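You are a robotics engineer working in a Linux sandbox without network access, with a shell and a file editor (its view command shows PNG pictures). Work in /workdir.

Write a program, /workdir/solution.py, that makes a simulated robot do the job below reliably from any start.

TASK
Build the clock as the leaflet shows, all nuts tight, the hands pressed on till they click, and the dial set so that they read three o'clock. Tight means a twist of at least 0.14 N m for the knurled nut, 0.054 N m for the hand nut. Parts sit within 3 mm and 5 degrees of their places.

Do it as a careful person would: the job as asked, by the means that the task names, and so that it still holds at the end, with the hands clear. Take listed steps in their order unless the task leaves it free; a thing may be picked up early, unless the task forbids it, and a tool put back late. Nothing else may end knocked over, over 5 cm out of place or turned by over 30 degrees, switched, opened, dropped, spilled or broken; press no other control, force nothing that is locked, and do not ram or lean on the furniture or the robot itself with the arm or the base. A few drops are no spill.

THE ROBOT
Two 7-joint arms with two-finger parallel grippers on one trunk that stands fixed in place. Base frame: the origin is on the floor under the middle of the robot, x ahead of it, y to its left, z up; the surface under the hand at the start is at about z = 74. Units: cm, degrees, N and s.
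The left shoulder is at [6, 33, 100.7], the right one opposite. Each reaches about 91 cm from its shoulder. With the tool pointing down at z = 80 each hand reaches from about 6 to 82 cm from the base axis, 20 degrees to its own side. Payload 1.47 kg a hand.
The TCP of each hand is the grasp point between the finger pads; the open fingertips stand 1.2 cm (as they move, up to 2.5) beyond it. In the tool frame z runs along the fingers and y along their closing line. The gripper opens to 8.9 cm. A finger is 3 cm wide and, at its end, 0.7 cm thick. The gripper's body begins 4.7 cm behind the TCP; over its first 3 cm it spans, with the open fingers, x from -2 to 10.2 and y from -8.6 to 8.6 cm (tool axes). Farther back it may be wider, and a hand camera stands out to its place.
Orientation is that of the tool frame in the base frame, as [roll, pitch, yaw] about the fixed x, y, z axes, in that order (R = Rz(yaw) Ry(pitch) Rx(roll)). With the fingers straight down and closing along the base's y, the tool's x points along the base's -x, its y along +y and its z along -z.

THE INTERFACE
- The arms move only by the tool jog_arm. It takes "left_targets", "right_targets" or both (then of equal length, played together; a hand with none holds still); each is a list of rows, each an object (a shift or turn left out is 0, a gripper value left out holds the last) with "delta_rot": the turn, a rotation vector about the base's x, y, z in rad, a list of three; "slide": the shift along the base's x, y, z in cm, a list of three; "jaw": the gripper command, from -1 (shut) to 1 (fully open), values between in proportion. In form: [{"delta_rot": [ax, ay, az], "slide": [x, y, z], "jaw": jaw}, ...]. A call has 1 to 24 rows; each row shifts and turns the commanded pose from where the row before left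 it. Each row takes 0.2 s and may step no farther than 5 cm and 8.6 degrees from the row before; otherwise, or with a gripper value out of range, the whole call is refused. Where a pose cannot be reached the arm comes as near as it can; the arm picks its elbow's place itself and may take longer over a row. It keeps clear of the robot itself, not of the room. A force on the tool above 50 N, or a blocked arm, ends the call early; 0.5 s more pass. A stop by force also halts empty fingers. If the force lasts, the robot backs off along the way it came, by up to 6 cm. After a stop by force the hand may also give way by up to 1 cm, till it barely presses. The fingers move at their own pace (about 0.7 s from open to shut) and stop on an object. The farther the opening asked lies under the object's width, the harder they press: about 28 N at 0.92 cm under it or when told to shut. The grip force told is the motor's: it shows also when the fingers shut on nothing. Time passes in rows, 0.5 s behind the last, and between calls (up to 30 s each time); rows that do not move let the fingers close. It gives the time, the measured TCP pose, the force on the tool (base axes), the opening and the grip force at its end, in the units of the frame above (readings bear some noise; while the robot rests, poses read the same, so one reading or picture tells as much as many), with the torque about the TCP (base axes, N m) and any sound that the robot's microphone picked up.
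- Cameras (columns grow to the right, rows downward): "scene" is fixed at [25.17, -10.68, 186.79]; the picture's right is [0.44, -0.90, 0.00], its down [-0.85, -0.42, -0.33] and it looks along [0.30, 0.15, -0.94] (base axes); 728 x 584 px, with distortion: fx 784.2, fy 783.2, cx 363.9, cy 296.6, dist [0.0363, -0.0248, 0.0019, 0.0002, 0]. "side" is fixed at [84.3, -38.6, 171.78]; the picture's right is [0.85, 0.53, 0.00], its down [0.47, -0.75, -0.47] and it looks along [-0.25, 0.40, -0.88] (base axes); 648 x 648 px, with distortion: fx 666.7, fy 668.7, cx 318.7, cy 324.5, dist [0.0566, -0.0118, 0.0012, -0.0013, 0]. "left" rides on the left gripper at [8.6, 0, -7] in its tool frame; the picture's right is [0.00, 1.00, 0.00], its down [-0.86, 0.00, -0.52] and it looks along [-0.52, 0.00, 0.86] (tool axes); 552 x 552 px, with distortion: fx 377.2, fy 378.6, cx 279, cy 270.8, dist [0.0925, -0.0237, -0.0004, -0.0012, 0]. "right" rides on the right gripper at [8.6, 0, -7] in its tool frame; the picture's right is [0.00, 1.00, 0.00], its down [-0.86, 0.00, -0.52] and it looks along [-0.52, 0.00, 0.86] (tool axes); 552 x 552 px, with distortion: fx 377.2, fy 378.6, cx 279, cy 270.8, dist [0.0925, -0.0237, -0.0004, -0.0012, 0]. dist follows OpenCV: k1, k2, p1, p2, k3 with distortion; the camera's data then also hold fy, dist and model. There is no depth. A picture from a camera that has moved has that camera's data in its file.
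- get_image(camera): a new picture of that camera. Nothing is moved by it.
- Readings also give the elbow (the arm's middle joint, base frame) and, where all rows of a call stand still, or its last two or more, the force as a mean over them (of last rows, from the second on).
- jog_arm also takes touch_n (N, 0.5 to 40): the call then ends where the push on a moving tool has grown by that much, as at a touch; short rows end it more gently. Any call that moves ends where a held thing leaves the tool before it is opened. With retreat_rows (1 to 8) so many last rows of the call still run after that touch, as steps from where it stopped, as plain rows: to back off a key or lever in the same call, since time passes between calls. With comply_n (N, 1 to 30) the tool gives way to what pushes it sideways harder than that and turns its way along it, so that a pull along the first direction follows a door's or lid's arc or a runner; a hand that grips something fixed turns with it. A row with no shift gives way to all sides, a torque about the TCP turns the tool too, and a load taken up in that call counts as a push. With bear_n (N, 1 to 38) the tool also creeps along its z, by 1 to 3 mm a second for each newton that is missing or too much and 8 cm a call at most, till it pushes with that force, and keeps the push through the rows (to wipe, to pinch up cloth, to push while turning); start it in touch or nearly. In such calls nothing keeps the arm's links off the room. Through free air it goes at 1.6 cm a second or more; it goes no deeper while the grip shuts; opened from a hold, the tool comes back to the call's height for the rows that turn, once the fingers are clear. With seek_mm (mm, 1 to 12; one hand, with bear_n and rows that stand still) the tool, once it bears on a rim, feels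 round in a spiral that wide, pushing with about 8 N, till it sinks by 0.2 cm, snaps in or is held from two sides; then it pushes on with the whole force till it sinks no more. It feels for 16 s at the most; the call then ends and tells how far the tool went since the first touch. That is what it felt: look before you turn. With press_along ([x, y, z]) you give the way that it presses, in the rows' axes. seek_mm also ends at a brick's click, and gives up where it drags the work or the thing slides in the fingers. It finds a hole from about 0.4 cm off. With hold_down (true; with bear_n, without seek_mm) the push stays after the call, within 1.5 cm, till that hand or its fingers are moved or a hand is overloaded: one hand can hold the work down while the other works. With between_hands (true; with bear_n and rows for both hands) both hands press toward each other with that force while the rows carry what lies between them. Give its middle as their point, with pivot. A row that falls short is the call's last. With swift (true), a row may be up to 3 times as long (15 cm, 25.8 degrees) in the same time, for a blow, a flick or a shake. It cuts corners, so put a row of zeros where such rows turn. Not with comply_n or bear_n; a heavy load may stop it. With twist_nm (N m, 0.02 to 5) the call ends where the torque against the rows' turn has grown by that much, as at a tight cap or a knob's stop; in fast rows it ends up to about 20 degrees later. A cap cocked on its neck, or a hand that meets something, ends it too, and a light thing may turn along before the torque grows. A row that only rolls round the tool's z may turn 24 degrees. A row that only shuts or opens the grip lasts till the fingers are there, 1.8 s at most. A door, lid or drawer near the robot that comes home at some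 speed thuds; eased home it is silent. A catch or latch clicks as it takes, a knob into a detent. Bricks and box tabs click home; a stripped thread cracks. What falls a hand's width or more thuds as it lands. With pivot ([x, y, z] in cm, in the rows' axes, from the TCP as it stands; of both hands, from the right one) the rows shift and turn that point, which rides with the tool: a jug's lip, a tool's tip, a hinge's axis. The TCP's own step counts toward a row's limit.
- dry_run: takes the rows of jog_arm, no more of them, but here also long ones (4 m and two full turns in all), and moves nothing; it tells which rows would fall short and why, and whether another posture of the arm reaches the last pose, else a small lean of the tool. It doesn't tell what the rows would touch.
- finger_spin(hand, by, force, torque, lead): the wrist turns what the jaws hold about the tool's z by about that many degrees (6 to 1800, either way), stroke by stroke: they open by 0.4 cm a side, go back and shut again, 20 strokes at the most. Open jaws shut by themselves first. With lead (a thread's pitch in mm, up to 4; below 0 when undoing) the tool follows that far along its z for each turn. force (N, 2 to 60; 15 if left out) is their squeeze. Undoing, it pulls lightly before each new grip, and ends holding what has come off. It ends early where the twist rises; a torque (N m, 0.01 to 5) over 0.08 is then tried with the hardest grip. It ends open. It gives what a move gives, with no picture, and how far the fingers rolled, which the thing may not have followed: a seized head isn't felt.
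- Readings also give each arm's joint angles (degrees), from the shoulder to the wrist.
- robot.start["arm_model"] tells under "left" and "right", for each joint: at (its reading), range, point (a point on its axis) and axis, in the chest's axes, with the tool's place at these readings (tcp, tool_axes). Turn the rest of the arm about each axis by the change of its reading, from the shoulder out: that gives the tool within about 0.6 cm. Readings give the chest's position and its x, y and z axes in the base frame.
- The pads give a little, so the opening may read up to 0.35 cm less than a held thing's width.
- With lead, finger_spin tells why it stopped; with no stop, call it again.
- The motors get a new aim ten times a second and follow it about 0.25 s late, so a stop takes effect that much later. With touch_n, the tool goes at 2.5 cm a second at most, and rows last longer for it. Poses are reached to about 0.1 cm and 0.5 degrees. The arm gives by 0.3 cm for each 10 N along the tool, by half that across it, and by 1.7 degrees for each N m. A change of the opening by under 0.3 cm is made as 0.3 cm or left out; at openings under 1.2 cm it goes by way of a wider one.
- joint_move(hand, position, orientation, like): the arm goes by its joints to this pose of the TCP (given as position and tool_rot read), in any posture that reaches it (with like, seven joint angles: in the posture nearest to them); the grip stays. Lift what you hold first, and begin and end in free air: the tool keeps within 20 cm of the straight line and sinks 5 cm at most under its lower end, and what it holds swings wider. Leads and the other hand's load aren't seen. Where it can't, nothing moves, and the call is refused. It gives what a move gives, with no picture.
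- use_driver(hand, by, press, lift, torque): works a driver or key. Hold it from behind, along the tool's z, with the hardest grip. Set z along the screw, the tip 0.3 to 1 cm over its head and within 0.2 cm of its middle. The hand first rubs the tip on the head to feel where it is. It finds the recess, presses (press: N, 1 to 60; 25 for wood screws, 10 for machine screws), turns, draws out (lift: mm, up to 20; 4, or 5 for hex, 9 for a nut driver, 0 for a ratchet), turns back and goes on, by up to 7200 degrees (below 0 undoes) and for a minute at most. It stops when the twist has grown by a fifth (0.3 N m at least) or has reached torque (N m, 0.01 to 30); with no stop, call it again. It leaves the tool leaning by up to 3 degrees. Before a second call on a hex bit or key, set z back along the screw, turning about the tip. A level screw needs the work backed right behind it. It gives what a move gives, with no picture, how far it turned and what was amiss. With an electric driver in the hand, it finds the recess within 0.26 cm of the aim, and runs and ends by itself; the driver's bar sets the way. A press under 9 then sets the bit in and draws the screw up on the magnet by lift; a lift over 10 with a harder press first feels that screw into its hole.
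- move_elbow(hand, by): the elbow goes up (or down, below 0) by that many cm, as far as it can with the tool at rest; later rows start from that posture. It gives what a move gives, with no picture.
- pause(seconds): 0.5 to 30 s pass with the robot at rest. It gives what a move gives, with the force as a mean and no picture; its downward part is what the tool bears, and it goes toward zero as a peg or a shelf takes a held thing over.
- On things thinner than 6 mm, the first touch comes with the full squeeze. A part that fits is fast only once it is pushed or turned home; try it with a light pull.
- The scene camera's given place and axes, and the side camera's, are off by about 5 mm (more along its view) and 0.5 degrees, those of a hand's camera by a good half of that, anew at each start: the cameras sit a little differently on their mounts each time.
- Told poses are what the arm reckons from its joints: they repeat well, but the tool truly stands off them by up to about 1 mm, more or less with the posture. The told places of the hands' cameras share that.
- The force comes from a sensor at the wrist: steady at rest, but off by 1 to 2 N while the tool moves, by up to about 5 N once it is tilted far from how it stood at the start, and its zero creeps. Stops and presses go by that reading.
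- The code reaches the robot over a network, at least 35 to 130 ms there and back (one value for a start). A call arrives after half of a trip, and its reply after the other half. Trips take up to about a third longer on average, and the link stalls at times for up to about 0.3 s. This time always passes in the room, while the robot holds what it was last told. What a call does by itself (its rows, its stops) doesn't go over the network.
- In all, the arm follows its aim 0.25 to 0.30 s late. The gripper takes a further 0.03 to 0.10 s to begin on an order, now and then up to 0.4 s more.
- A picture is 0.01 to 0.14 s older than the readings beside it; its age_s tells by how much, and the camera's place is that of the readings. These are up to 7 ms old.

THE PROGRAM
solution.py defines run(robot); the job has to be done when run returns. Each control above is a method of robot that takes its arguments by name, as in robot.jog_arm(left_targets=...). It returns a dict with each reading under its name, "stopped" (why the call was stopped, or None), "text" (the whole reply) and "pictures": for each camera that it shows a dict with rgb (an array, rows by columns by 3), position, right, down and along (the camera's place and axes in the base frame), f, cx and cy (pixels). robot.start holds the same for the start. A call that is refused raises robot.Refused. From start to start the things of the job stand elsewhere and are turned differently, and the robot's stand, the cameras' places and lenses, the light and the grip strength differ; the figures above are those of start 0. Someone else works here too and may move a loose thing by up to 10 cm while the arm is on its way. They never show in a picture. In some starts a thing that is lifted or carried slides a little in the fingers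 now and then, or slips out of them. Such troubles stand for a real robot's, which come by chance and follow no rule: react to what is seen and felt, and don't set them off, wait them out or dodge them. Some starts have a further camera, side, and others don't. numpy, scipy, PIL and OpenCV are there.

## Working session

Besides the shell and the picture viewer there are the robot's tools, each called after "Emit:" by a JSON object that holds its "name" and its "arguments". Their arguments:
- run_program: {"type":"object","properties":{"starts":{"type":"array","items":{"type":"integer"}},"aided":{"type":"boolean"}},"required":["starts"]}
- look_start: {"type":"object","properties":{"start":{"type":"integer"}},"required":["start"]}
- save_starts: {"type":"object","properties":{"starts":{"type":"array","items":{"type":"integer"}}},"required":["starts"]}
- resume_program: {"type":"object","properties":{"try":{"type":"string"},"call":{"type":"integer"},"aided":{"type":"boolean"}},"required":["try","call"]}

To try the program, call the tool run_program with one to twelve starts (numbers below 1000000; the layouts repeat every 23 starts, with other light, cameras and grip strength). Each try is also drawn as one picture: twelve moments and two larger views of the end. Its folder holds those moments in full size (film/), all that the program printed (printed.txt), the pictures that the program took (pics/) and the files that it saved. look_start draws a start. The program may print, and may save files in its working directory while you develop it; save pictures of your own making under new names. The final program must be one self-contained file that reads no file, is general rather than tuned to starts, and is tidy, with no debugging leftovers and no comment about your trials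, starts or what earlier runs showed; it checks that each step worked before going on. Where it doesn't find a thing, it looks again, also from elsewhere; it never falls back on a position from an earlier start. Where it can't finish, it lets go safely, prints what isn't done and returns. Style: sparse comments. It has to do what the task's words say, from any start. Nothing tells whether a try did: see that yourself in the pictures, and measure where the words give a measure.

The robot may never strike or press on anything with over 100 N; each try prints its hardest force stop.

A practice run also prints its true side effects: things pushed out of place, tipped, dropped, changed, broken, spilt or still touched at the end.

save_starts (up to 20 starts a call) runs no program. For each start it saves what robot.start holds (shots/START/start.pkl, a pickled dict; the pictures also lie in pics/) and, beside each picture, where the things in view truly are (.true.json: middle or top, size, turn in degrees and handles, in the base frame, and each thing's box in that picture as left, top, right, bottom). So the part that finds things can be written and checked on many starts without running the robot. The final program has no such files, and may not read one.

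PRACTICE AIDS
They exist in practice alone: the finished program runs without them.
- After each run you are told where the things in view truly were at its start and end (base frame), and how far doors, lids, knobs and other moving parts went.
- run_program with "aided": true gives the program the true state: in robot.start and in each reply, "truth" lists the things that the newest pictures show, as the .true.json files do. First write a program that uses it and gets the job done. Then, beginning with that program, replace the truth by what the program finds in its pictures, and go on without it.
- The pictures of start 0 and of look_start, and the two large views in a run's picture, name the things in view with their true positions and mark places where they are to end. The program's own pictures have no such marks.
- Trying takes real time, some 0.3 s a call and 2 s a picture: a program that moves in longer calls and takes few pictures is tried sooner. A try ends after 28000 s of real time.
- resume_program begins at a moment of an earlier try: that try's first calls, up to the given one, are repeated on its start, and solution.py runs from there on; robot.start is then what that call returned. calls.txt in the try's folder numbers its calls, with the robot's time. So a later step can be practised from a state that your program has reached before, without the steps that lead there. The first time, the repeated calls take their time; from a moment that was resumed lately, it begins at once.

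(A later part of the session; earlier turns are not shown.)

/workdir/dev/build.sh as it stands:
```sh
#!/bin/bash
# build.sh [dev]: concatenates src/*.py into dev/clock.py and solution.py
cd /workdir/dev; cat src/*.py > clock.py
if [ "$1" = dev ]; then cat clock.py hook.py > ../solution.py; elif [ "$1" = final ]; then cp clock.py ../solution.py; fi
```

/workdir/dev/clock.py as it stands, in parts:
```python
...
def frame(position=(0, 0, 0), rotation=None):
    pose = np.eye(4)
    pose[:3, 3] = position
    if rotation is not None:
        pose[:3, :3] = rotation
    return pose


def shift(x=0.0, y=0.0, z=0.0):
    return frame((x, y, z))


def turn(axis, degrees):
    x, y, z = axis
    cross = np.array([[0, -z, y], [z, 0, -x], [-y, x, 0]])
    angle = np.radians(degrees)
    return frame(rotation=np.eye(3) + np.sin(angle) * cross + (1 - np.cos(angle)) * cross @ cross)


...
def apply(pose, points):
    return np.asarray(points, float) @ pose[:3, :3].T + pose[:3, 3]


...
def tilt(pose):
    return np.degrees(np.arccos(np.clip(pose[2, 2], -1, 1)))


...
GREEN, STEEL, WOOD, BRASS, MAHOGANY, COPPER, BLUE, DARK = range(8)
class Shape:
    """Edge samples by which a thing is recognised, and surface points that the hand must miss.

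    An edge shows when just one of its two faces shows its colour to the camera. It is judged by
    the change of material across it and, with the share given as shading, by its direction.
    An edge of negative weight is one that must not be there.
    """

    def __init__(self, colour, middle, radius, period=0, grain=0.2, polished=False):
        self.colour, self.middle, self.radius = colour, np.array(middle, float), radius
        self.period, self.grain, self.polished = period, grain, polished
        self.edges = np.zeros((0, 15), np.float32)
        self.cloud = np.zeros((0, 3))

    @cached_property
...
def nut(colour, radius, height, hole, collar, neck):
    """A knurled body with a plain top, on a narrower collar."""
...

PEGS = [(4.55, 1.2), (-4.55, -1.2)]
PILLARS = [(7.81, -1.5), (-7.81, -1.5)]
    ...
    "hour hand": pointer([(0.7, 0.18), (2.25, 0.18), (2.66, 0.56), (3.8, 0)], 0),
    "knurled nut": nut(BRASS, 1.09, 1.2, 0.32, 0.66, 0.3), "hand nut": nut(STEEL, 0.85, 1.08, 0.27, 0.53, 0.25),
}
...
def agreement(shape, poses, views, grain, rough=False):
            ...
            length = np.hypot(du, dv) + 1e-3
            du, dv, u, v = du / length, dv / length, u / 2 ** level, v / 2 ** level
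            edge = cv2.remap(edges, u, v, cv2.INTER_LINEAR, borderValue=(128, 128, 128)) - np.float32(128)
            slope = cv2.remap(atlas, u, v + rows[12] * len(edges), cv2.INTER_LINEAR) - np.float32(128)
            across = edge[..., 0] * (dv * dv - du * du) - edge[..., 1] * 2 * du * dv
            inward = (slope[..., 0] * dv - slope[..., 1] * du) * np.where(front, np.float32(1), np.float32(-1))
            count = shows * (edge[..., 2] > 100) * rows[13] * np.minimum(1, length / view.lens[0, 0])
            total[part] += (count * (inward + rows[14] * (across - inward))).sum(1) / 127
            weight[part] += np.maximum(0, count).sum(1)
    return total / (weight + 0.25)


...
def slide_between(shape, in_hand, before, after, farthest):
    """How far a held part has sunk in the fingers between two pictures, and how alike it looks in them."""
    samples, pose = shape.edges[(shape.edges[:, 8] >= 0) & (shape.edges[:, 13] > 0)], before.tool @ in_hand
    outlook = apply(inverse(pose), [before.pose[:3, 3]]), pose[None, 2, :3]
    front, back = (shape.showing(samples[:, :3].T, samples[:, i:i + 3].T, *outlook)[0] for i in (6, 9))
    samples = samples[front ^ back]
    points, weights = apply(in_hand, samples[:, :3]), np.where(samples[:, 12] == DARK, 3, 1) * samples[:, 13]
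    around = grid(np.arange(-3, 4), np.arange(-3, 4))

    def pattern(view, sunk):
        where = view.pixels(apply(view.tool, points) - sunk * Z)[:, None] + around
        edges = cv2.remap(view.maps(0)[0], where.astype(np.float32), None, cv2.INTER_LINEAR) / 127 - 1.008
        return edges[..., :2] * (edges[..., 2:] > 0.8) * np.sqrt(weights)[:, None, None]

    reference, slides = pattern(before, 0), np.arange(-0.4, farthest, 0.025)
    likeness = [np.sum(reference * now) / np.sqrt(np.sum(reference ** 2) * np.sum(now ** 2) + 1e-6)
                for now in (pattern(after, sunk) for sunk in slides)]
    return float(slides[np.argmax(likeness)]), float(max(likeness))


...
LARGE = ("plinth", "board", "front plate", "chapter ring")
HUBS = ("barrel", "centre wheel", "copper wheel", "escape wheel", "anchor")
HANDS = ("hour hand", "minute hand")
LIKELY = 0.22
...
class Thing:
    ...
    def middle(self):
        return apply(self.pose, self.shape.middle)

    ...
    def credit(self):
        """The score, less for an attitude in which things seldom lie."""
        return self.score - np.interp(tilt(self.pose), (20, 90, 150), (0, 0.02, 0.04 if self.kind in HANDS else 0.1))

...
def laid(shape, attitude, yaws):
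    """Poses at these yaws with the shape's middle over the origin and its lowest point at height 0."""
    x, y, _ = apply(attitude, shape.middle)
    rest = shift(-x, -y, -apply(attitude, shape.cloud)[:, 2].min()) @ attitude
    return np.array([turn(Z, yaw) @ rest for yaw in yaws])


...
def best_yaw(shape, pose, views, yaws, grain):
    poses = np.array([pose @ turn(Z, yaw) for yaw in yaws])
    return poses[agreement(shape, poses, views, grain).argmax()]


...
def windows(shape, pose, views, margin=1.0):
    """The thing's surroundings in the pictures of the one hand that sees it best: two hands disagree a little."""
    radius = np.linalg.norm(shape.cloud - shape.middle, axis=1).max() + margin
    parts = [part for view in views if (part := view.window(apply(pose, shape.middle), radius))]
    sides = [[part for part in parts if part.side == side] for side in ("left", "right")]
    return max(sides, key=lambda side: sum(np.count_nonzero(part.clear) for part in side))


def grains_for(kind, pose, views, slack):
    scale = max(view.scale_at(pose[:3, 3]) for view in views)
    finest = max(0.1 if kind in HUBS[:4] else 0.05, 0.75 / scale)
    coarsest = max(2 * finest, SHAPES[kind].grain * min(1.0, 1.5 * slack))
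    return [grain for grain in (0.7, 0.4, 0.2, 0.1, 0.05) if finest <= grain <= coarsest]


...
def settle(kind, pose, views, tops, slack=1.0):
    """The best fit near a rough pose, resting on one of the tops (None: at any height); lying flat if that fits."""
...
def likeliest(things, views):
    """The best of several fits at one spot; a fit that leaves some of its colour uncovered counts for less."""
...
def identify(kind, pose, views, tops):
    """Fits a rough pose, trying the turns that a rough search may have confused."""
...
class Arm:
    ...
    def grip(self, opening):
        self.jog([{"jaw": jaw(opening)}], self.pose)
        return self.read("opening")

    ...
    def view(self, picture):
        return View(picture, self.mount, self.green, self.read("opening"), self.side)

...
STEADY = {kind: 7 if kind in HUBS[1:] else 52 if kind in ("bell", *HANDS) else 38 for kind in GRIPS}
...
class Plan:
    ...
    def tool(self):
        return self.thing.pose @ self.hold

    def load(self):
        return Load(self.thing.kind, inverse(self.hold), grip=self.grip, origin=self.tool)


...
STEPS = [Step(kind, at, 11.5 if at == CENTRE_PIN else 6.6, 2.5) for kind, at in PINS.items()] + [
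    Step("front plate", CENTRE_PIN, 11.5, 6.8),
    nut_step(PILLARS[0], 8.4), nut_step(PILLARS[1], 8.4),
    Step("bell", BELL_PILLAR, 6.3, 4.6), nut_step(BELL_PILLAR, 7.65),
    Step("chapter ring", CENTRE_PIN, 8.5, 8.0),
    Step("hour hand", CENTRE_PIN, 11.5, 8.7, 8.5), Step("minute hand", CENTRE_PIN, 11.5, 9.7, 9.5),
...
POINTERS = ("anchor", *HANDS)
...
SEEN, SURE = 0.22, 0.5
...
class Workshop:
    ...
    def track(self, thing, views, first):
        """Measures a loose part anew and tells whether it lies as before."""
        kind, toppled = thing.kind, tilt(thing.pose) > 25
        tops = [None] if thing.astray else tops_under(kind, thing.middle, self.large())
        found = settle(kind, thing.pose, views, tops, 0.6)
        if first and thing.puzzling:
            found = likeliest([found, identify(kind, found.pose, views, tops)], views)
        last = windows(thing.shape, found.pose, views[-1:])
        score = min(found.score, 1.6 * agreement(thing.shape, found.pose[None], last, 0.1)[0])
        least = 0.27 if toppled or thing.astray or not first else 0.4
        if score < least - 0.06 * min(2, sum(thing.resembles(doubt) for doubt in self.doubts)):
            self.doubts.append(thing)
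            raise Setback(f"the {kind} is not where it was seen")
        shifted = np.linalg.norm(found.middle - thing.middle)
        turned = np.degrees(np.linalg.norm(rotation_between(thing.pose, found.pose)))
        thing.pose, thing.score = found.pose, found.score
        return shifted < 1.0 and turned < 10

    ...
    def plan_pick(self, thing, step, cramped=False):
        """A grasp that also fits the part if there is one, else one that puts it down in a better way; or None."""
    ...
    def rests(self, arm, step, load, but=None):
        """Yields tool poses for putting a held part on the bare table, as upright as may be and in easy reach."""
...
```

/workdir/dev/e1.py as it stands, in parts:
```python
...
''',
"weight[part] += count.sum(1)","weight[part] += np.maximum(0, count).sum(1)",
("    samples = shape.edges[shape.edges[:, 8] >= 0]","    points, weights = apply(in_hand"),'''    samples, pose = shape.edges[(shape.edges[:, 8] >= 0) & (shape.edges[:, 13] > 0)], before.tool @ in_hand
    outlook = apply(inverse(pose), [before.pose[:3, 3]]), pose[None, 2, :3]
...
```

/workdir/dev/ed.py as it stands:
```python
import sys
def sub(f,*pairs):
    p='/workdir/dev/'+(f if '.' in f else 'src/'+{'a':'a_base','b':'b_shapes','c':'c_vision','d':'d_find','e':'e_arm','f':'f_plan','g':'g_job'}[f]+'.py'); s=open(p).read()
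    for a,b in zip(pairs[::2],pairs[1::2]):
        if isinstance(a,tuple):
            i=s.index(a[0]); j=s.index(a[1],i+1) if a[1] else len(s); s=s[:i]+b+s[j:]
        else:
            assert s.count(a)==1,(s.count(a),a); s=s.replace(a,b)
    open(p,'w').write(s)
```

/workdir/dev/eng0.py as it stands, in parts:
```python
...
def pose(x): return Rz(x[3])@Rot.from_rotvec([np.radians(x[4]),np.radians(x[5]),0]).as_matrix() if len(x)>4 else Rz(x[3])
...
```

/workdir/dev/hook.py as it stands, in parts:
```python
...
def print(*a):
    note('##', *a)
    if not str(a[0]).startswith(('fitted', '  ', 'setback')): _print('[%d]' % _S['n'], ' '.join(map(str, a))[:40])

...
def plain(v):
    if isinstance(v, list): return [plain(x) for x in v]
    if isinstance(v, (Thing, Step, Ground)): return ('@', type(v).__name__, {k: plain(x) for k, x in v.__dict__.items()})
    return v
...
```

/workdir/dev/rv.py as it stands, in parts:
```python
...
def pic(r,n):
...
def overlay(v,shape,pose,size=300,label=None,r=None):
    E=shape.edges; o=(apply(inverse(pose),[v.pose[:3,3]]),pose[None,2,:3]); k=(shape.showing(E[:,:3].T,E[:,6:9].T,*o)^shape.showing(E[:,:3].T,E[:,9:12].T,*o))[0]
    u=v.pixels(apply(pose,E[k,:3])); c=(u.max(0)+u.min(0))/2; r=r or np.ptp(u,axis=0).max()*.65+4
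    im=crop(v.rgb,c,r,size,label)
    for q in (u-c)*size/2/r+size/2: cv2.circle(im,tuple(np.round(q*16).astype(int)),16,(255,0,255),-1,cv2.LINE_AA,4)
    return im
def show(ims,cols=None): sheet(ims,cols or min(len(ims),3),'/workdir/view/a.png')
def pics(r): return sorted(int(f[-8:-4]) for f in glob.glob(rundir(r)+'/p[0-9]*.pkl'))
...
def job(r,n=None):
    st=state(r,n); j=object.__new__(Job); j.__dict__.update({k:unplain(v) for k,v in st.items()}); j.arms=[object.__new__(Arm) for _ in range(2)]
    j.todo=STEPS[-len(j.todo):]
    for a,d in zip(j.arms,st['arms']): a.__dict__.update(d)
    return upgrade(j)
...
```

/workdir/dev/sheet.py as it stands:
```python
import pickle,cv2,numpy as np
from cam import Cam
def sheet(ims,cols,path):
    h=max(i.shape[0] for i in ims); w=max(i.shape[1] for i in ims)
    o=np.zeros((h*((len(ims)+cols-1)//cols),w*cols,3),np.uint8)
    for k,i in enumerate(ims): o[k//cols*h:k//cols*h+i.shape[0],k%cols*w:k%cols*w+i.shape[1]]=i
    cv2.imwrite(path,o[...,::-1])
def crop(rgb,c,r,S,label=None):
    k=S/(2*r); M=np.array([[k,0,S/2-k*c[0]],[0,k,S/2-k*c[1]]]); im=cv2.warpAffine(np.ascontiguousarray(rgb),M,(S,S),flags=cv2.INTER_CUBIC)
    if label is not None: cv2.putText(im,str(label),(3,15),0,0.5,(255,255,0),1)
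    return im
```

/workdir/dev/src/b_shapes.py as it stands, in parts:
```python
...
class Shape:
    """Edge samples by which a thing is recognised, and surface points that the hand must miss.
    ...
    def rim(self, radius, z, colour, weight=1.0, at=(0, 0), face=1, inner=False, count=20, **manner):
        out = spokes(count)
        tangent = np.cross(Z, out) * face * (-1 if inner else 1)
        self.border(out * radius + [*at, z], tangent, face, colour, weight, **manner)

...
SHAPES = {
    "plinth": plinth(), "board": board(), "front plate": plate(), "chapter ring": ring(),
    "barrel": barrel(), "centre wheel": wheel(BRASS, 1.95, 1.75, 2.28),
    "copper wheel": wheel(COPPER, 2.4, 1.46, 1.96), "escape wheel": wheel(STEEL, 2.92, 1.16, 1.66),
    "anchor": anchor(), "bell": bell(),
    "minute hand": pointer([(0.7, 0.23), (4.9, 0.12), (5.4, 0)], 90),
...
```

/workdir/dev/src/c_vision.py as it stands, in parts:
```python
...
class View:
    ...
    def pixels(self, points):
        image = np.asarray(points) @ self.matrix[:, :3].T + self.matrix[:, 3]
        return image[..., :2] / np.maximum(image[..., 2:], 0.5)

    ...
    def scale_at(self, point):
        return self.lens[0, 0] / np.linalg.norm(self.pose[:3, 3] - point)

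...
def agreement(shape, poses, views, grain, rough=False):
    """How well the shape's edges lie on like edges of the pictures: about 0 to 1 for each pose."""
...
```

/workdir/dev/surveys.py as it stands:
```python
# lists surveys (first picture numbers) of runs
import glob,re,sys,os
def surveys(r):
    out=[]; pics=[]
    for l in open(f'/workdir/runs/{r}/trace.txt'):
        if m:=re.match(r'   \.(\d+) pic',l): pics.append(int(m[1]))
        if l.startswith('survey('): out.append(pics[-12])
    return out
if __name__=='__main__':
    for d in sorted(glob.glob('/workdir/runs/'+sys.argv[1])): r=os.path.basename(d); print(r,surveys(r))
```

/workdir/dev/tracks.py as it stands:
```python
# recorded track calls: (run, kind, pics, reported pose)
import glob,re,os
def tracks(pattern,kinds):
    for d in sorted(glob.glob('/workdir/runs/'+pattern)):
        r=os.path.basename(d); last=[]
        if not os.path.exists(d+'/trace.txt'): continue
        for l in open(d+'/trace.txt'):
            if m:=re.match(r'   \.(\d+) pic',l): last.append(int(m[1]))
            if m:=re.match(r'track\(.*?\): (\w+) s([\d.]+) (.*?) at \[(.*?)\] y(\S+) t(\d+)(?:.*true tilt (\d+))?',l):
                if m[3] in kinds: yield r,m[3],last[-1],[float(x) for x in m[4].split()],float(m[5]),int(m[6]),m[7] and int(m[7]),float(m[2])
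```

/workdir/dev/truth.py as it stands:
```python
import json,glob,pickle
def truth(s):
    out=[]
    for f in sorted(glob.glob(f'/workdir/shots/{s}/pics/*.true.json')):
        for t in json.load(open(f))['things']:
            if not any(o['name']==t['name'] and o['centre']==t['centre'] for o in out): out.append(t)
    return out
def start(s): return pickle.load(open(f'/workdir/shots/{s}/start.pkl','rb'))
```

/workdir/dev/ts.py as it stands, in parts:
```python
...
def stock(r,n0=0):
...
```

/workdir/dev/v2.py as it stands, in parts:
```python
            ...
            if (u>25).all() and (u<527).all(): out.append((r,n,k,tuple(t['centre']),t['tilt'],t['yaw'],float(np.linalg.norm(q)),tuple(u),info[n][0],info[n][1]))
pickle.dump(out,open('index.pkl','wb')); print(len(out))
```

```bash
cd /workdir/dev; export OMP_NUM_THREADS=1; cat > e2.py <<'E'
from ed import sub
sub('d',
("def flipped(","def likeliest("),'''def flipped(kind, pose, view):
    """The pose end for end and as low as before, with a wheel's disc or a hand's boss seen where it was."""
    shape = SHAPES[kind]
    height = 2.8 if kind == "anchor" else shape.middle[2] + 0.15 * ((kind in NUTS) - (kind in HUBS))
    other = pose @ shift(z=height) @ turn(Y, 180) @ shift(z=-height)
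    sight = apply(pose, height * Z) - view.pose[:3, 3]
    rise = apply(pose, shape.hull)[:, 2].min() - apply(other, shape.hull)[:, 2].min()
    return frame(sight * rise / sight[2]) @ other


''',
"    poses = [pose, flipped(kind, pose)] if kind in HANDS or kind in HUBS and tilt(pose) > 30 else [pose]\n",
"    poses = [pose] if kind in LARGE or not views else [pose, flipped(kind, pose, views[-1])]\n",
'HANDS = ("hour hand", "minute hand")\n','HANDS = ("hour hand", "minute hand")\nNUTS = ("knurled nut", "hand nut")\n')
sub('g',"        if first and thing.puzzling:\n","        if first and kind not in LARGE:\n")
E
python e2.py; ./build.sh dev; cat > v6.py <<'E'
# both-ways test on recorded first close looks: v6.py GLOB kinds
from rv import *
from tracks import tracks
import collections
kinds=sys.argv[2].split(','); seen=collections.defaultdict(list); I=pickle.load(open('index.pkl','rb'))
truth=collections.defaultdict(list)
for e in I: truth[e[0],e[2]].append(e)
last=None
for r,kind,n,p,yaw,t,tt,s in tracks(sys.argv[1],kinds):
    first=not(last and last[0]==r and n-last[1]<=3); last=(r,n)
    if not first or t>25: continue
    C=[e for e in truth[r,kind] if abs(e[1]-n)<8 and np.linalg.norm(np.subtract(e[3][:2],p[:2]))<2.5]
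    if not C: continue
    tt=min(C,key=lambda e:abs(e[1]-n))[4]
    v=pic(r,n); pose=frame(p)@turn(Z,yaw); tops=[p[2] if abs(p[2]-round(p[2]))<.01 else None]
    a=settle(kind,pose,[v],tops,.6); W=windows(a.shape,a.pose,[v],2)
    if not W: continue
    f=flipped(kind,a.pose,v)
    if a.shape.period: f=best_yaw(a.shape,f,W,np.arange(0,360,3),a.shape.grain)
    b=settle(kind,f,W,tops); w=likeliest([a,b],[v])
    seen[kind,tt>150].append((round(a.score,2),round(b.score,2),s,w is b,r[1:3]+r[9:],n))
for k,L in sorted(seen.items()):
    A=np.array([l[:3] for l in L]); print(k,len(L),'up',np.percentile(A[:,0],(0,10,50)).round(2),'old',np.percentile(A[:,2],(0,10,50)).round(2),'flip-up',np.percentile(A[:,1]-A[:,0],(0,50,90,100)).round(2),'flips',sum(l[3] for l in L),[l for l in L if l[3]!=k[1]][:4])
E
(python v6.py '02[4-6]_*' 'knurled nut,hand nut,bell' > o1.txt &  python v6.py '02[56]_*' 'barrel,centre wheel,copper wheel,escape wheel,anchor' > o2.txt; wait); cat o1.txt o2.txt
```

```text
('bell', False) 25 up [0.3 0.5 0.6] old [0.45 0.51 0.62] flip-up [-0.41 -0.3  -0.14  0.04] flips 0 []
('bell', True) 2 up [0.4  0.41 0.44] old [0.4  0.41 0.44] flip-up [0.11 0.2  0.28 0.3 ] flips 2 []
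('hand nut', False) 15 up [0.74 0.74 0.84] old [0.72 0.74 0.84] flip-up [-0.21 -0.19 -0.15 -0.12] flips 0 []
('hand nut', True) 2 up [0.68 0.69 0.74] old [0.81 0.81 0.83] flip-up [-0.04  0.    0.04  0.05] flips 0 [(0.79, 0.75, 0.85, False, '26118', 1915), (0.68, 0.73, 0.81, False, '26132', 1773)]
('knurled nut', False) 79 up [0.49 0.64 0.74] old [0.54 0.61 0.75] flip-up [-0.19 -0.13 -0.11  0.19] flips 1 [(0.49, 0.68, 0.54, True, '26118', 1354)]
('knurled nut', True) 14 up [0.49 0.55 0.6 ] old [0.67 0.68 0.7 ] flip-up [0.04 0.09 0.14 0.14] flips 6 [(0.65, 0.7, 0.7, False, '2597', 499), (0.49, 0.54, 0.67, False, '26118', 1306), (0.62, 0.69, 0.71, False, '26119', 1477), (0.66, 0.7, 0.71, False, '26119', 1557)]
('anchor', False) 20 up [0.61 0.63 0.65] old [0.61 0.63 0.65] flip-up [-0.15 -0.05 -0.03  0.02] flips 0 []
('anchor', True) 2 up [0.41 0.41 0.42] old [0.42 0.42 0.42] flip-up [0.04 0.11 0.16 0.17] flips 1 [(0.41, 0.45, 0.42, False, '26128', 642)]
('barrel', False) 37 up [0.65 0.73 0.76] old [0.46 0.73 0.76] flip-up [-0.45 -0.41 -0.32 -0.29] flips 0 []
('centre wheel', False) 23 up [0.64 0.67 0.71] old [0.64 0.66 0.71] flip-up [-0.19 -0.15 -0.13 -0.1 ] flips 0 []
('copper wheel', False) 19 up [0.5  0.51 0.66] old [0.5  0.51 0.66] flip-up [-0.16 -0.14 -0.13 -0.12] flips 0 []
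('escape wheel', False) 21 up [0.42 0.45 0.53] old [0.42 0.45 0.54] flip-up [-0.16 -0.06 -0.03 -0.02] flips 0 []
```

```bash
cd /workdir/dev; export OMP_NUM_THREADS=1; cat > e3.py <<'E'
from ed import sub
sub('d',
"""        return self.kind in HANDS or self.kind not in LARGE and tilt(self.pose) > 25""","""        return self.kind in POINTERS or tilt(self.pose) > 25 or self.score < SURE""",
"(0, 0.02, 0.04 if self.kind in HANDS else 0.1))","(0, 0.02, 0.08 if self.kind in HUBS else 0.02))",
'NUTS = ("knurled nut", "hand nut")\nLIKELY = 0.22\n','NUTS = ("knurled nut", "hand nut")\nPOINTERS = ("anchor", *HANDS)\nSEEN, SURE = 0.22, 0.5\n',
"t.credit() - LIKELY","t.credit() - SEEN")
sub('g','POINTERS = ("anchor", *HANDS)\n','','SEEN, SURE = 0.22, 0.5\n','')
sub('b',"colour, -1.2, count=12","colour, -2.0, count=12")
E
python e3.py; grep -n LIKELY src/*; ./build.sh dev; cat layruns.json | head -c 900; python v6.py '02[5-6]_*' 'knurled nut,hand nut' 
```

```text
{"0": "025_start92", "4": "021_start73", "2": "025_start94", "5": "025_start97", "6": "015_start52", "12": "025_start104", "1": "021_start70", "3": "025_start95", "7": "019_start53", "11": "017_start57", "13": "019_start82", "14": "019_start60", "8": "025_start100", "9": "021_start78", "10": "025_start102", "17": "024_start86", "18": "024_start87", "19": "024_start88", "20": "024_start89", "21": "024_start90", "22": "025_start114"}('hand nut', False) 9 up [0.74 0.74 0.82] old [0.72 0.74 0.82] flip-up [-0.21 -0.17 -0.13 -0.12] flips 0 []
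('hand nut', True) 2 up [0.6  0.62 0.68] old [0.81 0.81 0.83] flip-up [0.   0.06 0.12 0.13] flips 1 [(0.75, 0.75, 0.85, False, '26118', 1915)]
('knurled nut', False) 56 up [0.45 0.63 0.74] old [0.54 0.61 0.75] flip-up [-0.2  -0.13 -0.11  0.23] flips 1 [(0.45, 0.68, 0.54, True, '26118', 1354)]
('knurled nut', True) 14 up [0.47 0.49 0.54] old [0.67 0.68 0.7 ] flip-up [0.04 0.14 0.19 0.22] flips 14 []
```

```bash
cd /workdir/dev; export OMP_NUM_THREADS=1; cat > v7.py <<'E'
from rv import *
for r,n,kind,at in (('026_start118',1915,'hand nut',None),('026_start118',1917,'hand nut',None),('026_start132',1773,'hand nut',None),('025_start97',609,'hand nut',None),('026_start119',1477,'knurled nut',None),('025_start97',499,'knurled nut',None)):
    n=min(pics(r),key=lambda m:abs(m-n)); v=pic(r,n); t=min([t for t in v.T if t['kind']==kind],key=lambda t:np.linalg.norm(v.pose[:3,3]-t['centre']))
    a=settle(kind,frame(np.r_[t['centre'][:2],74]),[v],[74],.6); W=windows(a.shape,a.pose,[v]); g=grains_for(kind,a.pose,W,.6)
    b=settle(kind,flipped(kind,a.pose,v),W,[74])
    def prof(pose,z,face):
        o=[]
        for rr in np.arange(.3,.8,.05):
            s=Shape(1,(0,0,.5),1); s.rim(rr,z,1,100,face=face,count=24,shading=1); o.append(agreement(s,pose[None],W,g[-1])[0])
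        return np.array(o)
    H=a.shape.middle[2]*2
    print(r,n,t['tilt'],g,'%.0f px/cm %.2f %.2f'%(v.scale_at(a.middle),a.score,b.score),'\n  up ',prof(a.pose,H-.1,1),'\n  up0',prof(a.pose,H,1),'\n  inv',prof(b.pose,.05,-1),'\n  inv',prof(b.pose,.25,-1))
E
python v7.py
```

```text
026_start118 1915 180 [0.1, 0.05] 17 px/cm 0.75 0.75 
  up  [0.5  0.47 0.41 0.28 0.11 0.12 0.12 0.05 0.12 0.42] 
  up0 [0.76 0.6  0.32 0.15 0.12 0.16 0.1  0.03 0.09 0.42] 
  inv [0.88 0.64 0.32 0.15 0.11 0.08 0.09 0.13 0.3  0.49] 
  inv [0.81 0.64 0.34 0.12 0.14 0.17 0.1  0.04 0.04 0.3 ]
026_start118 1917 180 [0.1, 0.05] 23 px/cm 0.49 0.77 
  up  [0.11 0.24 0.36 0.51 0.36 0.15 0.09 0.1  0.14 0.36] 
  up0 [0.38 0.46 0.4  0.29 0.31 0.3  0.16 0.08 0.05 0.27] 
  inv [0.88 0.47 0.18 0.22 0.27 0.22 0.29 0.33 0.38 0.4 ] 
  inv [0.34 0.44 0.42 0.29 0.32 0.3  0.17 0.09 0.05 0.15]
026_start132 1773 180 [0.1, 0.05] 17 px/cm 0.60 0.73 
  up  [0.36 0.44 0.36 0.33 0.32 0.21 0.1  0.05 0.1  0.36] 
  up0 [0.61 0.53 0.42 0.19 0.23 0.25 0.16 0.06 0.06 0.35] 
  inv [0.93 0.68 0.3  0.17 0.11 0.13 0.29 0.2  0.29 0.47] 
  inv [0.62 0.53 0.44 0.22 0.22 0.27 0.17 0.08 0.04 0.28]
025_start97 609 0 [0.1, 0.05] 20 px/cm 0.81 0.58 
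  up  [ 0.58  0.25  0.06  0.01  0.   -0.    0.    0.    0.02  0.21] 
  up0 [ 0.68  0.15  0.01  0.    0.   -0.   -0.    0.    0.01  0.14] 
  inv [ 0.55  0.27  0.06  0.   -0.    0.   -0.    0.    0.08  0.29] 
  inv [ 0.62  0.25  0.05  0.    0.   -0.   -0.   -0.    0.01  0.14]
026_start119 1477 0 [0.1, 0.05] 17 px/cm 0.00 0.01 
  up  [0. 0. 0. 0. 0. 0. 0. 0. 0. 0.] 
  up0 [0. 0. 0. 0. 0. 0. 0. 0. 0. 0.] 
  inv [0. 0. 0. 0. 0. 0. 0. 0. 0. 0.] 
  inv [0.   0.   0.   0.   0.   0.   0.   0.   0.   0.01]Traceback (most recent call last):
  File "/workdir/dev/v7.py", line 3, in <module>
    n=min(pics(r),key=lambda m:abs(m-n)); v=pic(r,n); t=min([t for t in v.T if t['kind']==kind],key=lambda t:np.linalg.norm(v.pose[:3,3]-t['centre']))
                                                        ~~~^^^^^^^^^^^^^^^^^^^^^^^^^^^^^^^^^^^^^^^^^^^^^^^^^^^^^^^^^^^^^^^^^^^^^^^^^^^^^^^^^^^^^^^^^^^
ValueError: min() iterable argument is empty
```

```bash
cd /workdir/dev; export OMP_NUM_THREADS=1; cat > e4.py <<'E'
from ed import sub
sub('b',"    shape.rim(collar, height - 0.1, colour, -2.0, count=12, shading=1)\n","    for plain in (collar - 0.09, collar):\n        shape.rim(plain, height - 0.05, colour, -1.5, count=10, shading=1)\n")
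sub('g',"        if first and kind not in LARGE:\n","        if first and kind not in LARGE or kind in NUTS:\n")
E
python e4.py; ./build.sh dev; python v6.py '02[5-6]_*' 'knurled nut,hand nut' & python surveys.py '026_start1[13][8926]' | head -20;  python surveys.py '026_start128'; wait
```

```text
026_start118 [4, 39, 80, 146, 194, 238, 285, 340, 388, 451, 497, 552, 645, 743, 807, 876, 945, 989, 1030, 1074, 1128, 1182, 1217, 1272, 1320, 1366, 1418, 1458, 1531, 1616, 1657, 1727, 1809, 1888]
026_start119 [4, 44, 85, 126, 192, 247, 312, 356, 448, 495, 528, 562, 610, 663, 689, 792, 833, 898, 968, 1044, 1085, 1126, 1171, 1211, 1245, 1292, 1334, 1367, 1423, 1522, 1593, 1681, 1730, 1779, 1827, 1875, 1923, 1990, 2038, 2140]
026_start132 [4, 45, 114, 149, 202, 270, 324, 395, 437, 485, 579, 666, 758, 852, 925, 1002, 1079, 1155, 1203, 1290, 1338, 1387, 1436, 1484, 1532, 1599, 1680, 1787, 1820, 1846, 1884, 1926, 1985]
026_start136 [4, 45, 78, 119, 229, 328, 446, 546, 608, 649, 716, 785, 854, 956, 1053, 1096, 1138, 1171, 1204, 1248]
026_start128 [4, 45, 112, 187, 273, 341, 401, 441, 484, 533, 615, 746, 799, 919, 1067, 1136, 1202, 1272, 1309, 1346, 1416, 1495, 1601, 1644, 1687, 1731, 1776, 1810]
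('hand nut', False) 9 up [0.73 0.73 0.82] old [0.72 0.74 0.82] flip-up [-0.21 -0.17 -0.13 -0.12] flips 0 []
('hand nut', True) 2 up [0.54 0.55 0.57] old [0.81 0.81 0.83] flip-up [0.14 0.17 0.19 0.2 ] flips 2 []
('knurled nut', False) 56 up [0.31 0.63 0.73] old [0.54 0.61 0.75] flip-up [-0.19 -0.14 -0.11  0.37] flips 1 [(0.31, 0.68, 0.54, True, '26118', 1354)]
('knurled nut', True) 14 up [0.35 0.37 0.42] old [0.67 0.68 0.7 ] flip-up [0.19 0.27 0.31 0.32] flips 14 []
```

```bash
cd /workdir/dev; export OMP_NUM_THREADS=1; (python ts.py 026_start118:989 026_start118:1030 026_start118:1074 026_start119:1171 026_start119:1211 026_start128:615 026_start132:852 026_start132:1787 > o1.txt & python ts.py 026_start128:1644 026_start128:1687 026_start128:1731 026_start128:1776 026_start136:1096 026_start136:1138 026_start136:1171 026_start136:1204 026_start118:1888 > o2.txt; wait); cat o1.txt o2.txt | cut -c1-220
```

```text
026_start118 989 20s bell s0.69 e0.2 y0 t165/165; hand nut s0.59 e0.3 y0 t167/0; knurled  s0.75 e0.1 y0 t180/180
026_start118 1030 22s bell s0.73 e0.2 y0 t165/165; knurled  s0.76 e0.1 y0 t180/180; hand nut s0.84 e0.2 y0 t6/0
026_start118 1074 21s bell s0.73 e0.2 y0 t166/165; knurled  s0.77 e0.1 y0 t180/180; hand nut s0.69 e0.2 y0 t180/0
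026_start119 1171 19s escape wheel MISSING; bell s0.81 e0.0 y0 t180/180; knurled nut MISSING; FALSE knurled nut s0.28 [86. 18. 75.]
026_start119 1211 19s plinth s0.39 e0.1 y0 t0/0; escape wheel MISSING; bell s0.71 e0.0 y0 t180/180; knurled nut MISSING
026_start128 615 15s escape wheel MISSING; anchor s0.82 e0.4 y180 t6/180; hand nut MISSING; knurled nut MISSING; FALSE hand nut s0.47 [ 48. -19.  75.]; FALSE knurled nut s0.73 [ 48. -21.  75.]
026_start132 852 15s knurled  s0.87 e0.1 y0 t180/180; hand nut s0.86 e0.2 y0 t180/180
026_start132 1787 9s knurled nut MISSING; hand nut MISSING; FALSE hand nut s0.34 [ 47. -38.  75.]
026_start128 1644 10s escape wheel MISSING; hand nut MISSING; FALSE hand nut s0.57 [ 77. -71.  75.]
026_start128 1687 10s escape wheel MISSING; hand nut s0.58 e0.2 y0 t90/90
026_start128 1731 5s escape wheel MISSING; hand nut MISSING; FALSE hand nut s0.45 [ 49. -19.  75.]
026_start128 1776 4s escape wheel MISSING; hand nut MISSING; FALSE hand nut s0.48 [ 77. -71.  75.]
026_start136 1096 7s hand nut s0.46 e0.2 y0 t90/90
026_start136 1138 9s hand nut s0.48 e0.2 y0 t90/90
026_start136 1171 8s hand nut s0.53 e0.1 y0 t90/90
026_start136 1204 8s hand nut s0.53 e0.2 y0 t90/90
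026_start118 1888 11s bell MISSING; hand nut s0.67 e0.2 y0 t180/180; knurled nut MISSING
```

```bash
cd /workdir/dev; export OMP_NUM_THREADS=1; cat > v8.py <<'E'
from ts import *
ims=[]
for a in sys.argv[1:]:
    r,n,kind=a.split(':'); J,V=stock(r,int(n))
    for t in [t for t in J.loose if t.kind==kind]:
        W=sorted([v for v in V if (lambda u:(u>20).all() and (u<532).all() and v.clear[int(u[1]),int(u[0])])(v.pixels(t.middle))],key=lambda v:-v.scale_at(t.middle))[:3]
        print(t.score,t.middle,tilt(t.pose),len(W))
        ims+=[overlay(v,t.shape,t.pose,165,r=max(2.2,t.shape.radius*1.5)*v.scale_at(t.middle),label=r[9:]+':'+n) for v in W]+[np.zeros((165,165,3),np.uint8)]*(3-len(W))
show(ims,6)
E
python v8.py '026_start118:989:hand nut' '026_start118:1074:hand nut' '026_start128:1644:hand nut' '026_start128:1731:hand nut' '026_start128:615:anchor' '026_start128:1687:hand nut' | cut -c1-60
```

```text
026_start118 989 19s bell s0.69 e0.2 y0 t165/165; hand nut s
0.5882927689158483 [45.5   1.31 74.72] 166.8928452044199 3
026_start118 1074 22s bell s0.73 e0.2 y0 t166/165; knurled  
0.6909105373031759 [45.57  1.26 74.54] 179.99999879258172 2
026_start128 1644 10s escape wheel MISSING; hand nut MISSING
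0.5685239478453012 [ 77.25 -70.61  74.73] 30.69484718763719 
026_start128 1731 5s escape wheel MISSING; hand nut MISSING;
0.45292704298845166 [ 49.   -19.11  74.54] 0.0 2
026_start128 615 14s escape wheel MISSING; anchor s0.82 e0.4
0.8213877709766244 [43.09 -4.12 76.33] 5.693591554200777 2
026_start128 1687 10s escape wheel MISSING; hand nut s0.58 e
0.5772828221342715 [ 60.14 -24.67  74.85] 89.99999999999835 
```

View /workdir/view/a.png

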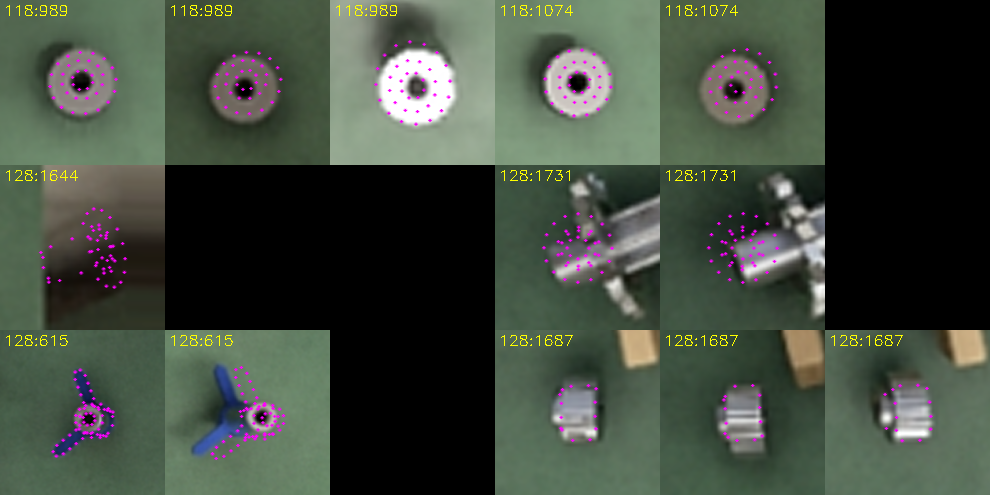

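```bash
cd /workdir/dev; export OMP_NUM_THREADS=1; cat > e5.py <<'E'
from ed import sub
sub('b',"    for plain in (collar - 0.09, collar):\n        shape.rim(plain, height - 0.05, colour, -1.5, count=10, shading=1)\n","",
"    An edge of negative weight is one that must not be there.\n","",
'''"knurled nut": nut(BRASS, 1.09, 1.2, 0.32, 0.66, 0.3), "hand nut": nut(STEEL, 0.85, 1.08, 0.27, 0.53, 0.25),''',
'''"knurled nut": nut(BRASS, 1.09, 1.2, 0.32, COLLARS["knurled nut"], 0.3),
    "hand nut": nut(STEEL, 0.85, 1.08, 0.27, COLLARS["hand nut"], 0.25),''',
'PEGS = [','COLLARS = {"knurled nut": 0.66, "hand nut": 0.53}\nPEGS = [')
sub('c',"np.maximum(0, count).sum(1)","count.sum(1)","shape.edges[(shape.edges[:, 8] >= 0) & (shape.edges[:, 13] > 0)]","shape.edges[shape.edges[:, 8] >= 0]")
sub('d',"def likeliest(",'''def collar_shows(nut, view):
    """Whether a nut that lies flat is upside down: its proper top is plain."""
    rings = Shape(STEEL, (0, 0, 0), 1.0)
    for inside in (0, 0.08):
        rings.rim(COLLARS[nut.kind] - inside, nut.shape.middle[2] - 0.05, STEEL, 2.0, shading=1)
    return agreement(rings, frame(nut.middle)[None], windows(nut.shape, nut.pose, [view]), 0.05)[0] > 0.09


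def likeliest(''',
"(0, 0.02, 0.08 if self.kind in HUBS else 0.02))","(0, 0.02, 0.08 if self.kind in HUBS + NUTS else 0.03))")
sub('g',("        if first and kind not in LARGE or kind in NUTS:","        last = windows"),'''        if first and kind not in LARGE:
            found = likeliest([found, identify(kind, found.pose, views, tops)], views)
        if kind in NUTS and found.pose[2, 2] * (1 if collar_shows(found, views[-1]) else -1) > 0.9:
            found = settle(kind, flipped(kind, found.pose, views[-1]), views, tops, 0.6)
''')
E
python e5.py; ./build.sh dev; cat > v9.py <<'E'
from rv import *
import clock,collections
from tracks import tracks
I=pickle.load(open('index.pkl','rb')); truth=collections.defaultdict(list); R=collections.defaultdict(list)
for e in I: truth[e[0],e[2]].append(e)
ag=clock.agreement; last=[0]
def spy(*a,**k): last[0]=ag(*a,**k); return last[0]
clock.agreement=spy
for r,kind,n,p,yaw,t,tt,s in tracks(sys.argv[1],NUTS):
    C=[e for e in truth[r,kind] if abs(e[1]-n)<8 and np.linalg.norm(np.subtract(e[3][:2],p[:2]))<2.5]
    if not C or t>25 or p[2]>74.1: continue
    tt=min(C,key=lambda e:abs(e[1]-n))[4]; v=pic(r,n)
    a=settle(kind,frame(p),[v],[74],.6); b=settle(kind,flipped(kind,a.pose,v),[v],[74],.6)
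    collar_shows(a,v); x=last[0][0]; collar_shows(b,v); R[kind,tt>100].append((x,last[0][0],a.score,b.score,r[1:3]+r[9:],n))
for k,L in sorted(R.items()):
    A=np.array([l[:4] for l in L]); print(k,len(L),np.percentile(A[:,0],(0,10,50,90,100)),np.percentile(A[:,1],(0,10,50,90,100)),A[:,2:].min(0),[l[4:] for l in L if (max(l[:2])>.07 if not k[1] else min(l[:2])<.11)][:5])
E
python v9.py '02[456]_*' > o1.txt & python v9.py '0[12][15-9]_start[5-8]*' > o2.txt; wait; cat o1.txt o2.txt
```

```text
('hand nut', False) 30 [-0.01 -0.    0.    0.01  0.01] [0.   0.   0.01 0.01 0.03] [0.73 0.5 ] []
('hand nut', True) 4 [0.14 0.17 0.24 0.28 0.29] [0.11 0.11 0.16 0.25 0.27] [0.67 0.74] []
('knurled nut', False) 144 [-0.02 -0.01  0.    0.01  0.1 ] [-0.02 -0.01  0.    0.01  0.07] [0.6  0.43] [('26124', 464)]
('knurled nut', True) 28 [0.16 0.2  0.26 0.3  0.32] [0.13 0.16 0.24 0.31 0.32] [0.56 0.55] []
('hand nut', False) 34 [-0.02 -0.    0.    0.    0.01] [-0.01  0.    0.01  0.01  0.03] [0.73 0.5 ] []
('knurled nut', False) 212 [-0.03 -0.    0.    0.01  0.1 ] [-0.03 -0.    0.    0.01  0.02] [0.58 0.44] [('2178', 203)]
```

```bash
cd /workdir/dev; export OMP_NUM_THREADS=1; cat > v10.py <<'E'
from rv import *
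ims=[]
for r,N in (('026_start124',(462,464)),('021_start78',(201,203))):
  for n in N:
    n=min(pics(r),key=lambda m:abs(m-n)); v=pic(r,n); t=min([t for t in v.T if t['kind']=='knurled nut'],key=lambda t:np.linalg.norm(v.pose[:3,3]-t['centre']))
    c=np.array(t['centre']); ims.append(crop(v.rgb,v.pixels(c),2*v.scale_at(c),240,str(n)))
show(ims,4)
E
python v10.py
```

```text
(no output)
```

View /workdir/view/a.png

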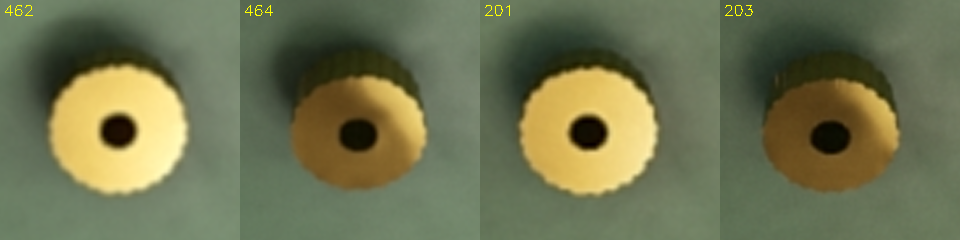

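```bash
cd /workdir/dev; export OMP_NUM_THREADS=1; cat > e6.py <<'E'
from ed import sub
sub('d',"def collar_shows(nut, view):","def collar_shows(nut, views):","windows(nut.shape, nut.pose, [view]), 0.05)[0] > 0.09","windows(nut.shape, nut.pose, views), 0.05)[0] > 0.085")
sub('g',"collar_shows(found, views[-1])","collar_shows(found, views)")
E
python e6.py; ./build.sh dev; cat u5.py; cat > v11.py <<'E'
# plan chain for a part in an attitude: v11.py RUN CALL kind tilt x y
from rv import *
def chain(J,kind,pose,verbose=True):
    step=[s for s in STEPS if s.kind==kind][0]; out=[]
    for i in range(4):
        t=Thing(kind,pose); J.loose=[l for l in J.loose if l.kind!=kind]+[t]; t0=time.time(); p=J.plan_pick(t,step)
        if p is None: out.append('NOGRASP'); break
        if p.direct: out.append('direct'); break
        L=p.load(); tool=next(J.rests(p.arm,step,L,t)); q=tool@L.pose
        out.append('[%s lean %.0f w%.1f -> lean %.0f tilt %.0f fall %.1f %.0fs]'%(p.arm.side[0],np.sign(p.tool[2,0])*(180-tilt(p.tool)),p.grip.width,np.sign(tool[2,0])*(180-tilt(tool)),tilt(q),apply(q,t.shape.cloud)[:,2].min()-74,time.time()-t0))
        A=[np.eye(4)] if tilt(q)<=STEADY[kind] else [min(t.shape.attitudes,key=lambda a:abs(tilt(a)-tilt(q)))]
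        pose=shift(*apply(q,t.shape.middle)[:2],74)@laid(t.shape,A[0],[np.random.rand()*360])[0]
    return ' '.join(out)
if __name__=='__main__':
    J=job(sys.argv[1],int(sys.argv[2])); kind=sys.argv[3]; sh=SHAPES[kind]; a=min(sh.attitudes,key=lambda a:abs(tilt(a)-float(sys.argv[4])))
    for xy in sys.argv[5:]: print(kind,xy,chain(J,kind,shift(*eval(xy),74)@laid(sh,a,[30])[0]))
E
python v11.py 026_start119 1165 bell 180 64,13 45,20 70,-30; python v11.py 026_start132 846 'knurled nut' 180 56,8 70,30;  python v11.py 026_start132 846 'hand nut' 180 56,8 70,30
```

```text
# coverage of the planner for parts that lie against or on the plinth
from t5 import *
def scenario(rng,idx,where):
    st=STEPS[idx]; sh=SHAPES[st.kind]; lay=int(rng.choice([0,1,2,3,4,5,8,10,11,12,14,17,20,22]))
    J=setup(lay); J.todo=STEPS[idx:]; J.fitted=[Thing(s.kind,shift(*s.at,s.seat)) for s in STEPS[:idx]]
    keep=[s.kind for s in STEPS[idx+1:]]+['board']; J.loose=[t for t in J.loose if t.kind in keep and t.kind!=st.kind]
    A=[np.eye(4)]+[a for a in sh.attitudes if (tilt(a)<170 or st.kind in HANDS+('bell',)) and not (st.kind in HANDS and tilt(a)<170)]
    cl=J.obstacles(); T=cKDTree(cl)
    hi=cKDTree(cl[cl[:,2]>76.6])
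    while True:
        P=laid(sh,A[rng.integers(len(A))],[rng.uniform(0,360)])[0]
        if where=='side':
            c=rng.uniform((-17,-13),(17,13)); P=J.plinth.pose@shift(*c,0)@P; q=apply(inverse(J.plinth.pose)@P,sh.cloud)
            d=np.maximum(np.abs(q[:,0])-12,np.abs(q[:,1])-7.5)[q[:,2]<2.45].min()
            if 0<d<.4 and T.query(apply(P,sh.cloud))[0].min()>.1: break
        else:
            c=rng.uniform((-11,-6.5),(11,6.5)); P=J.plinth.pose@shift(*c,2.45)@P
            if hi.query(apply(P,sh.cloud))[0].min()>.2 and not(idx>5 and abs(c[0])<9 and -4<c[1]<1): break
    t=Thing(st.kind,P,astray=where=='deck'); J.loose.append(t); return J,st,t,c
if __name__=='__main__':
  rng=np.random.default_rng(int(sys.argv[1])); N=int(sys.argv[3])
  for idx in (0,1,2,3,4,6,8,9,11,12,13):
    out=[]; t0=time.time()
    for i in range(N):
        J,st,t,c=scenario(rng,idx,sys.argv[2]); p=J.plan_pick(t,st)
        out.append(('.' if p.direct else 'o' if p.grip.slack>1 else 'F' if abs(p.hold[2,1])>.9 else 'C') if p else '[t%.0f %.0f,%.0f]'%(tilt(t.pose),*c))
    print(sys.argv[2],STEPS[idx].kind[:8],'%.0fs'%(time.time()-t0),''.join(out),flush=True)
bell 64,13 [l lean -20 w4.7 -> lean 62 tilt 98 fall 0.0 7s] [l lean -30 w4.7 -> lean 62 tilt 88 fall 0.0 0s] [r lean -30 w4.7 -> lean 62 tilt 88 fall 0.0 0s] [r lean -30 w4.7 -> lean 62 tilt 88 fall 0.0 0s]
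bell 45,20 [l lean -30 w4.7 -> lean 62 tilt 88 fall 0.0 0s] [r lean -30 w4.7 -> lean 62 tilt 88 fall 0.0 0s] [r lean -20 w4.7 -> lean 62 tilt 98 fall 0.0 0s] [r lean -30 w4.7 -> lean 62 tilt 88 fall 0.0 0s]
bell 70,-30 [r lean 60 w4.7 -> lean -20 tilt 100 fall 0.0 4s] [r lean -30 w4.7 -> lean 62 tilt 88 fall 0.0 0s] [r lean -30 w4.7 -> lean 62 tilt 88 fall 0.0 0s] [r lean -30 w4.7 -> lean 62 tilt 88 fall 0.0 0s]
knurled nut 56,8 [l lean -0 w2.2 -> lean 62 tilt 118 fall 0.5 0s] [l lean -10 w2.2 -> lean 45 tilt 35 fall 0.7 0s] [l lean 0 w2.2 -> lean 0 tilt 0 fall 0.0 1s] [l lean 0 w2.2 -> lean 0 tilt 0 fall 0.0 1s]
knurled nut 70,30 [l lean -0 w2.2 -> lean 62 tilt 118 fall 0.5 0s] [r lean -20 w2.2 -> lean 45 tilt 25 fall 0.8 0s] [l lean 0 w2.2 -> lean 0 tilt 0 fall 0.0 1s] [l lean 0 w2.2 -> lean 0 tilt 0 fall 0.0 1s]
hand nut 56,8 [l lean -0 w1.6 -> lean -35 tilt 145 fall 0.1 0s] [l lean -0 w1.6 -> lean 62 tilt 118 fall 0.0 0s] [l lean -10 w1.6 -> lean 45 tilt 35 fall 0.8 0s] direct
hand nut 70,30 [l lean -0 w1.6 -> lean 62 tilt 118 fall 0.0 0s] [l lean 0 w1.6 -> lean 62 tilt 28 fall 1.0 0s] direct
```

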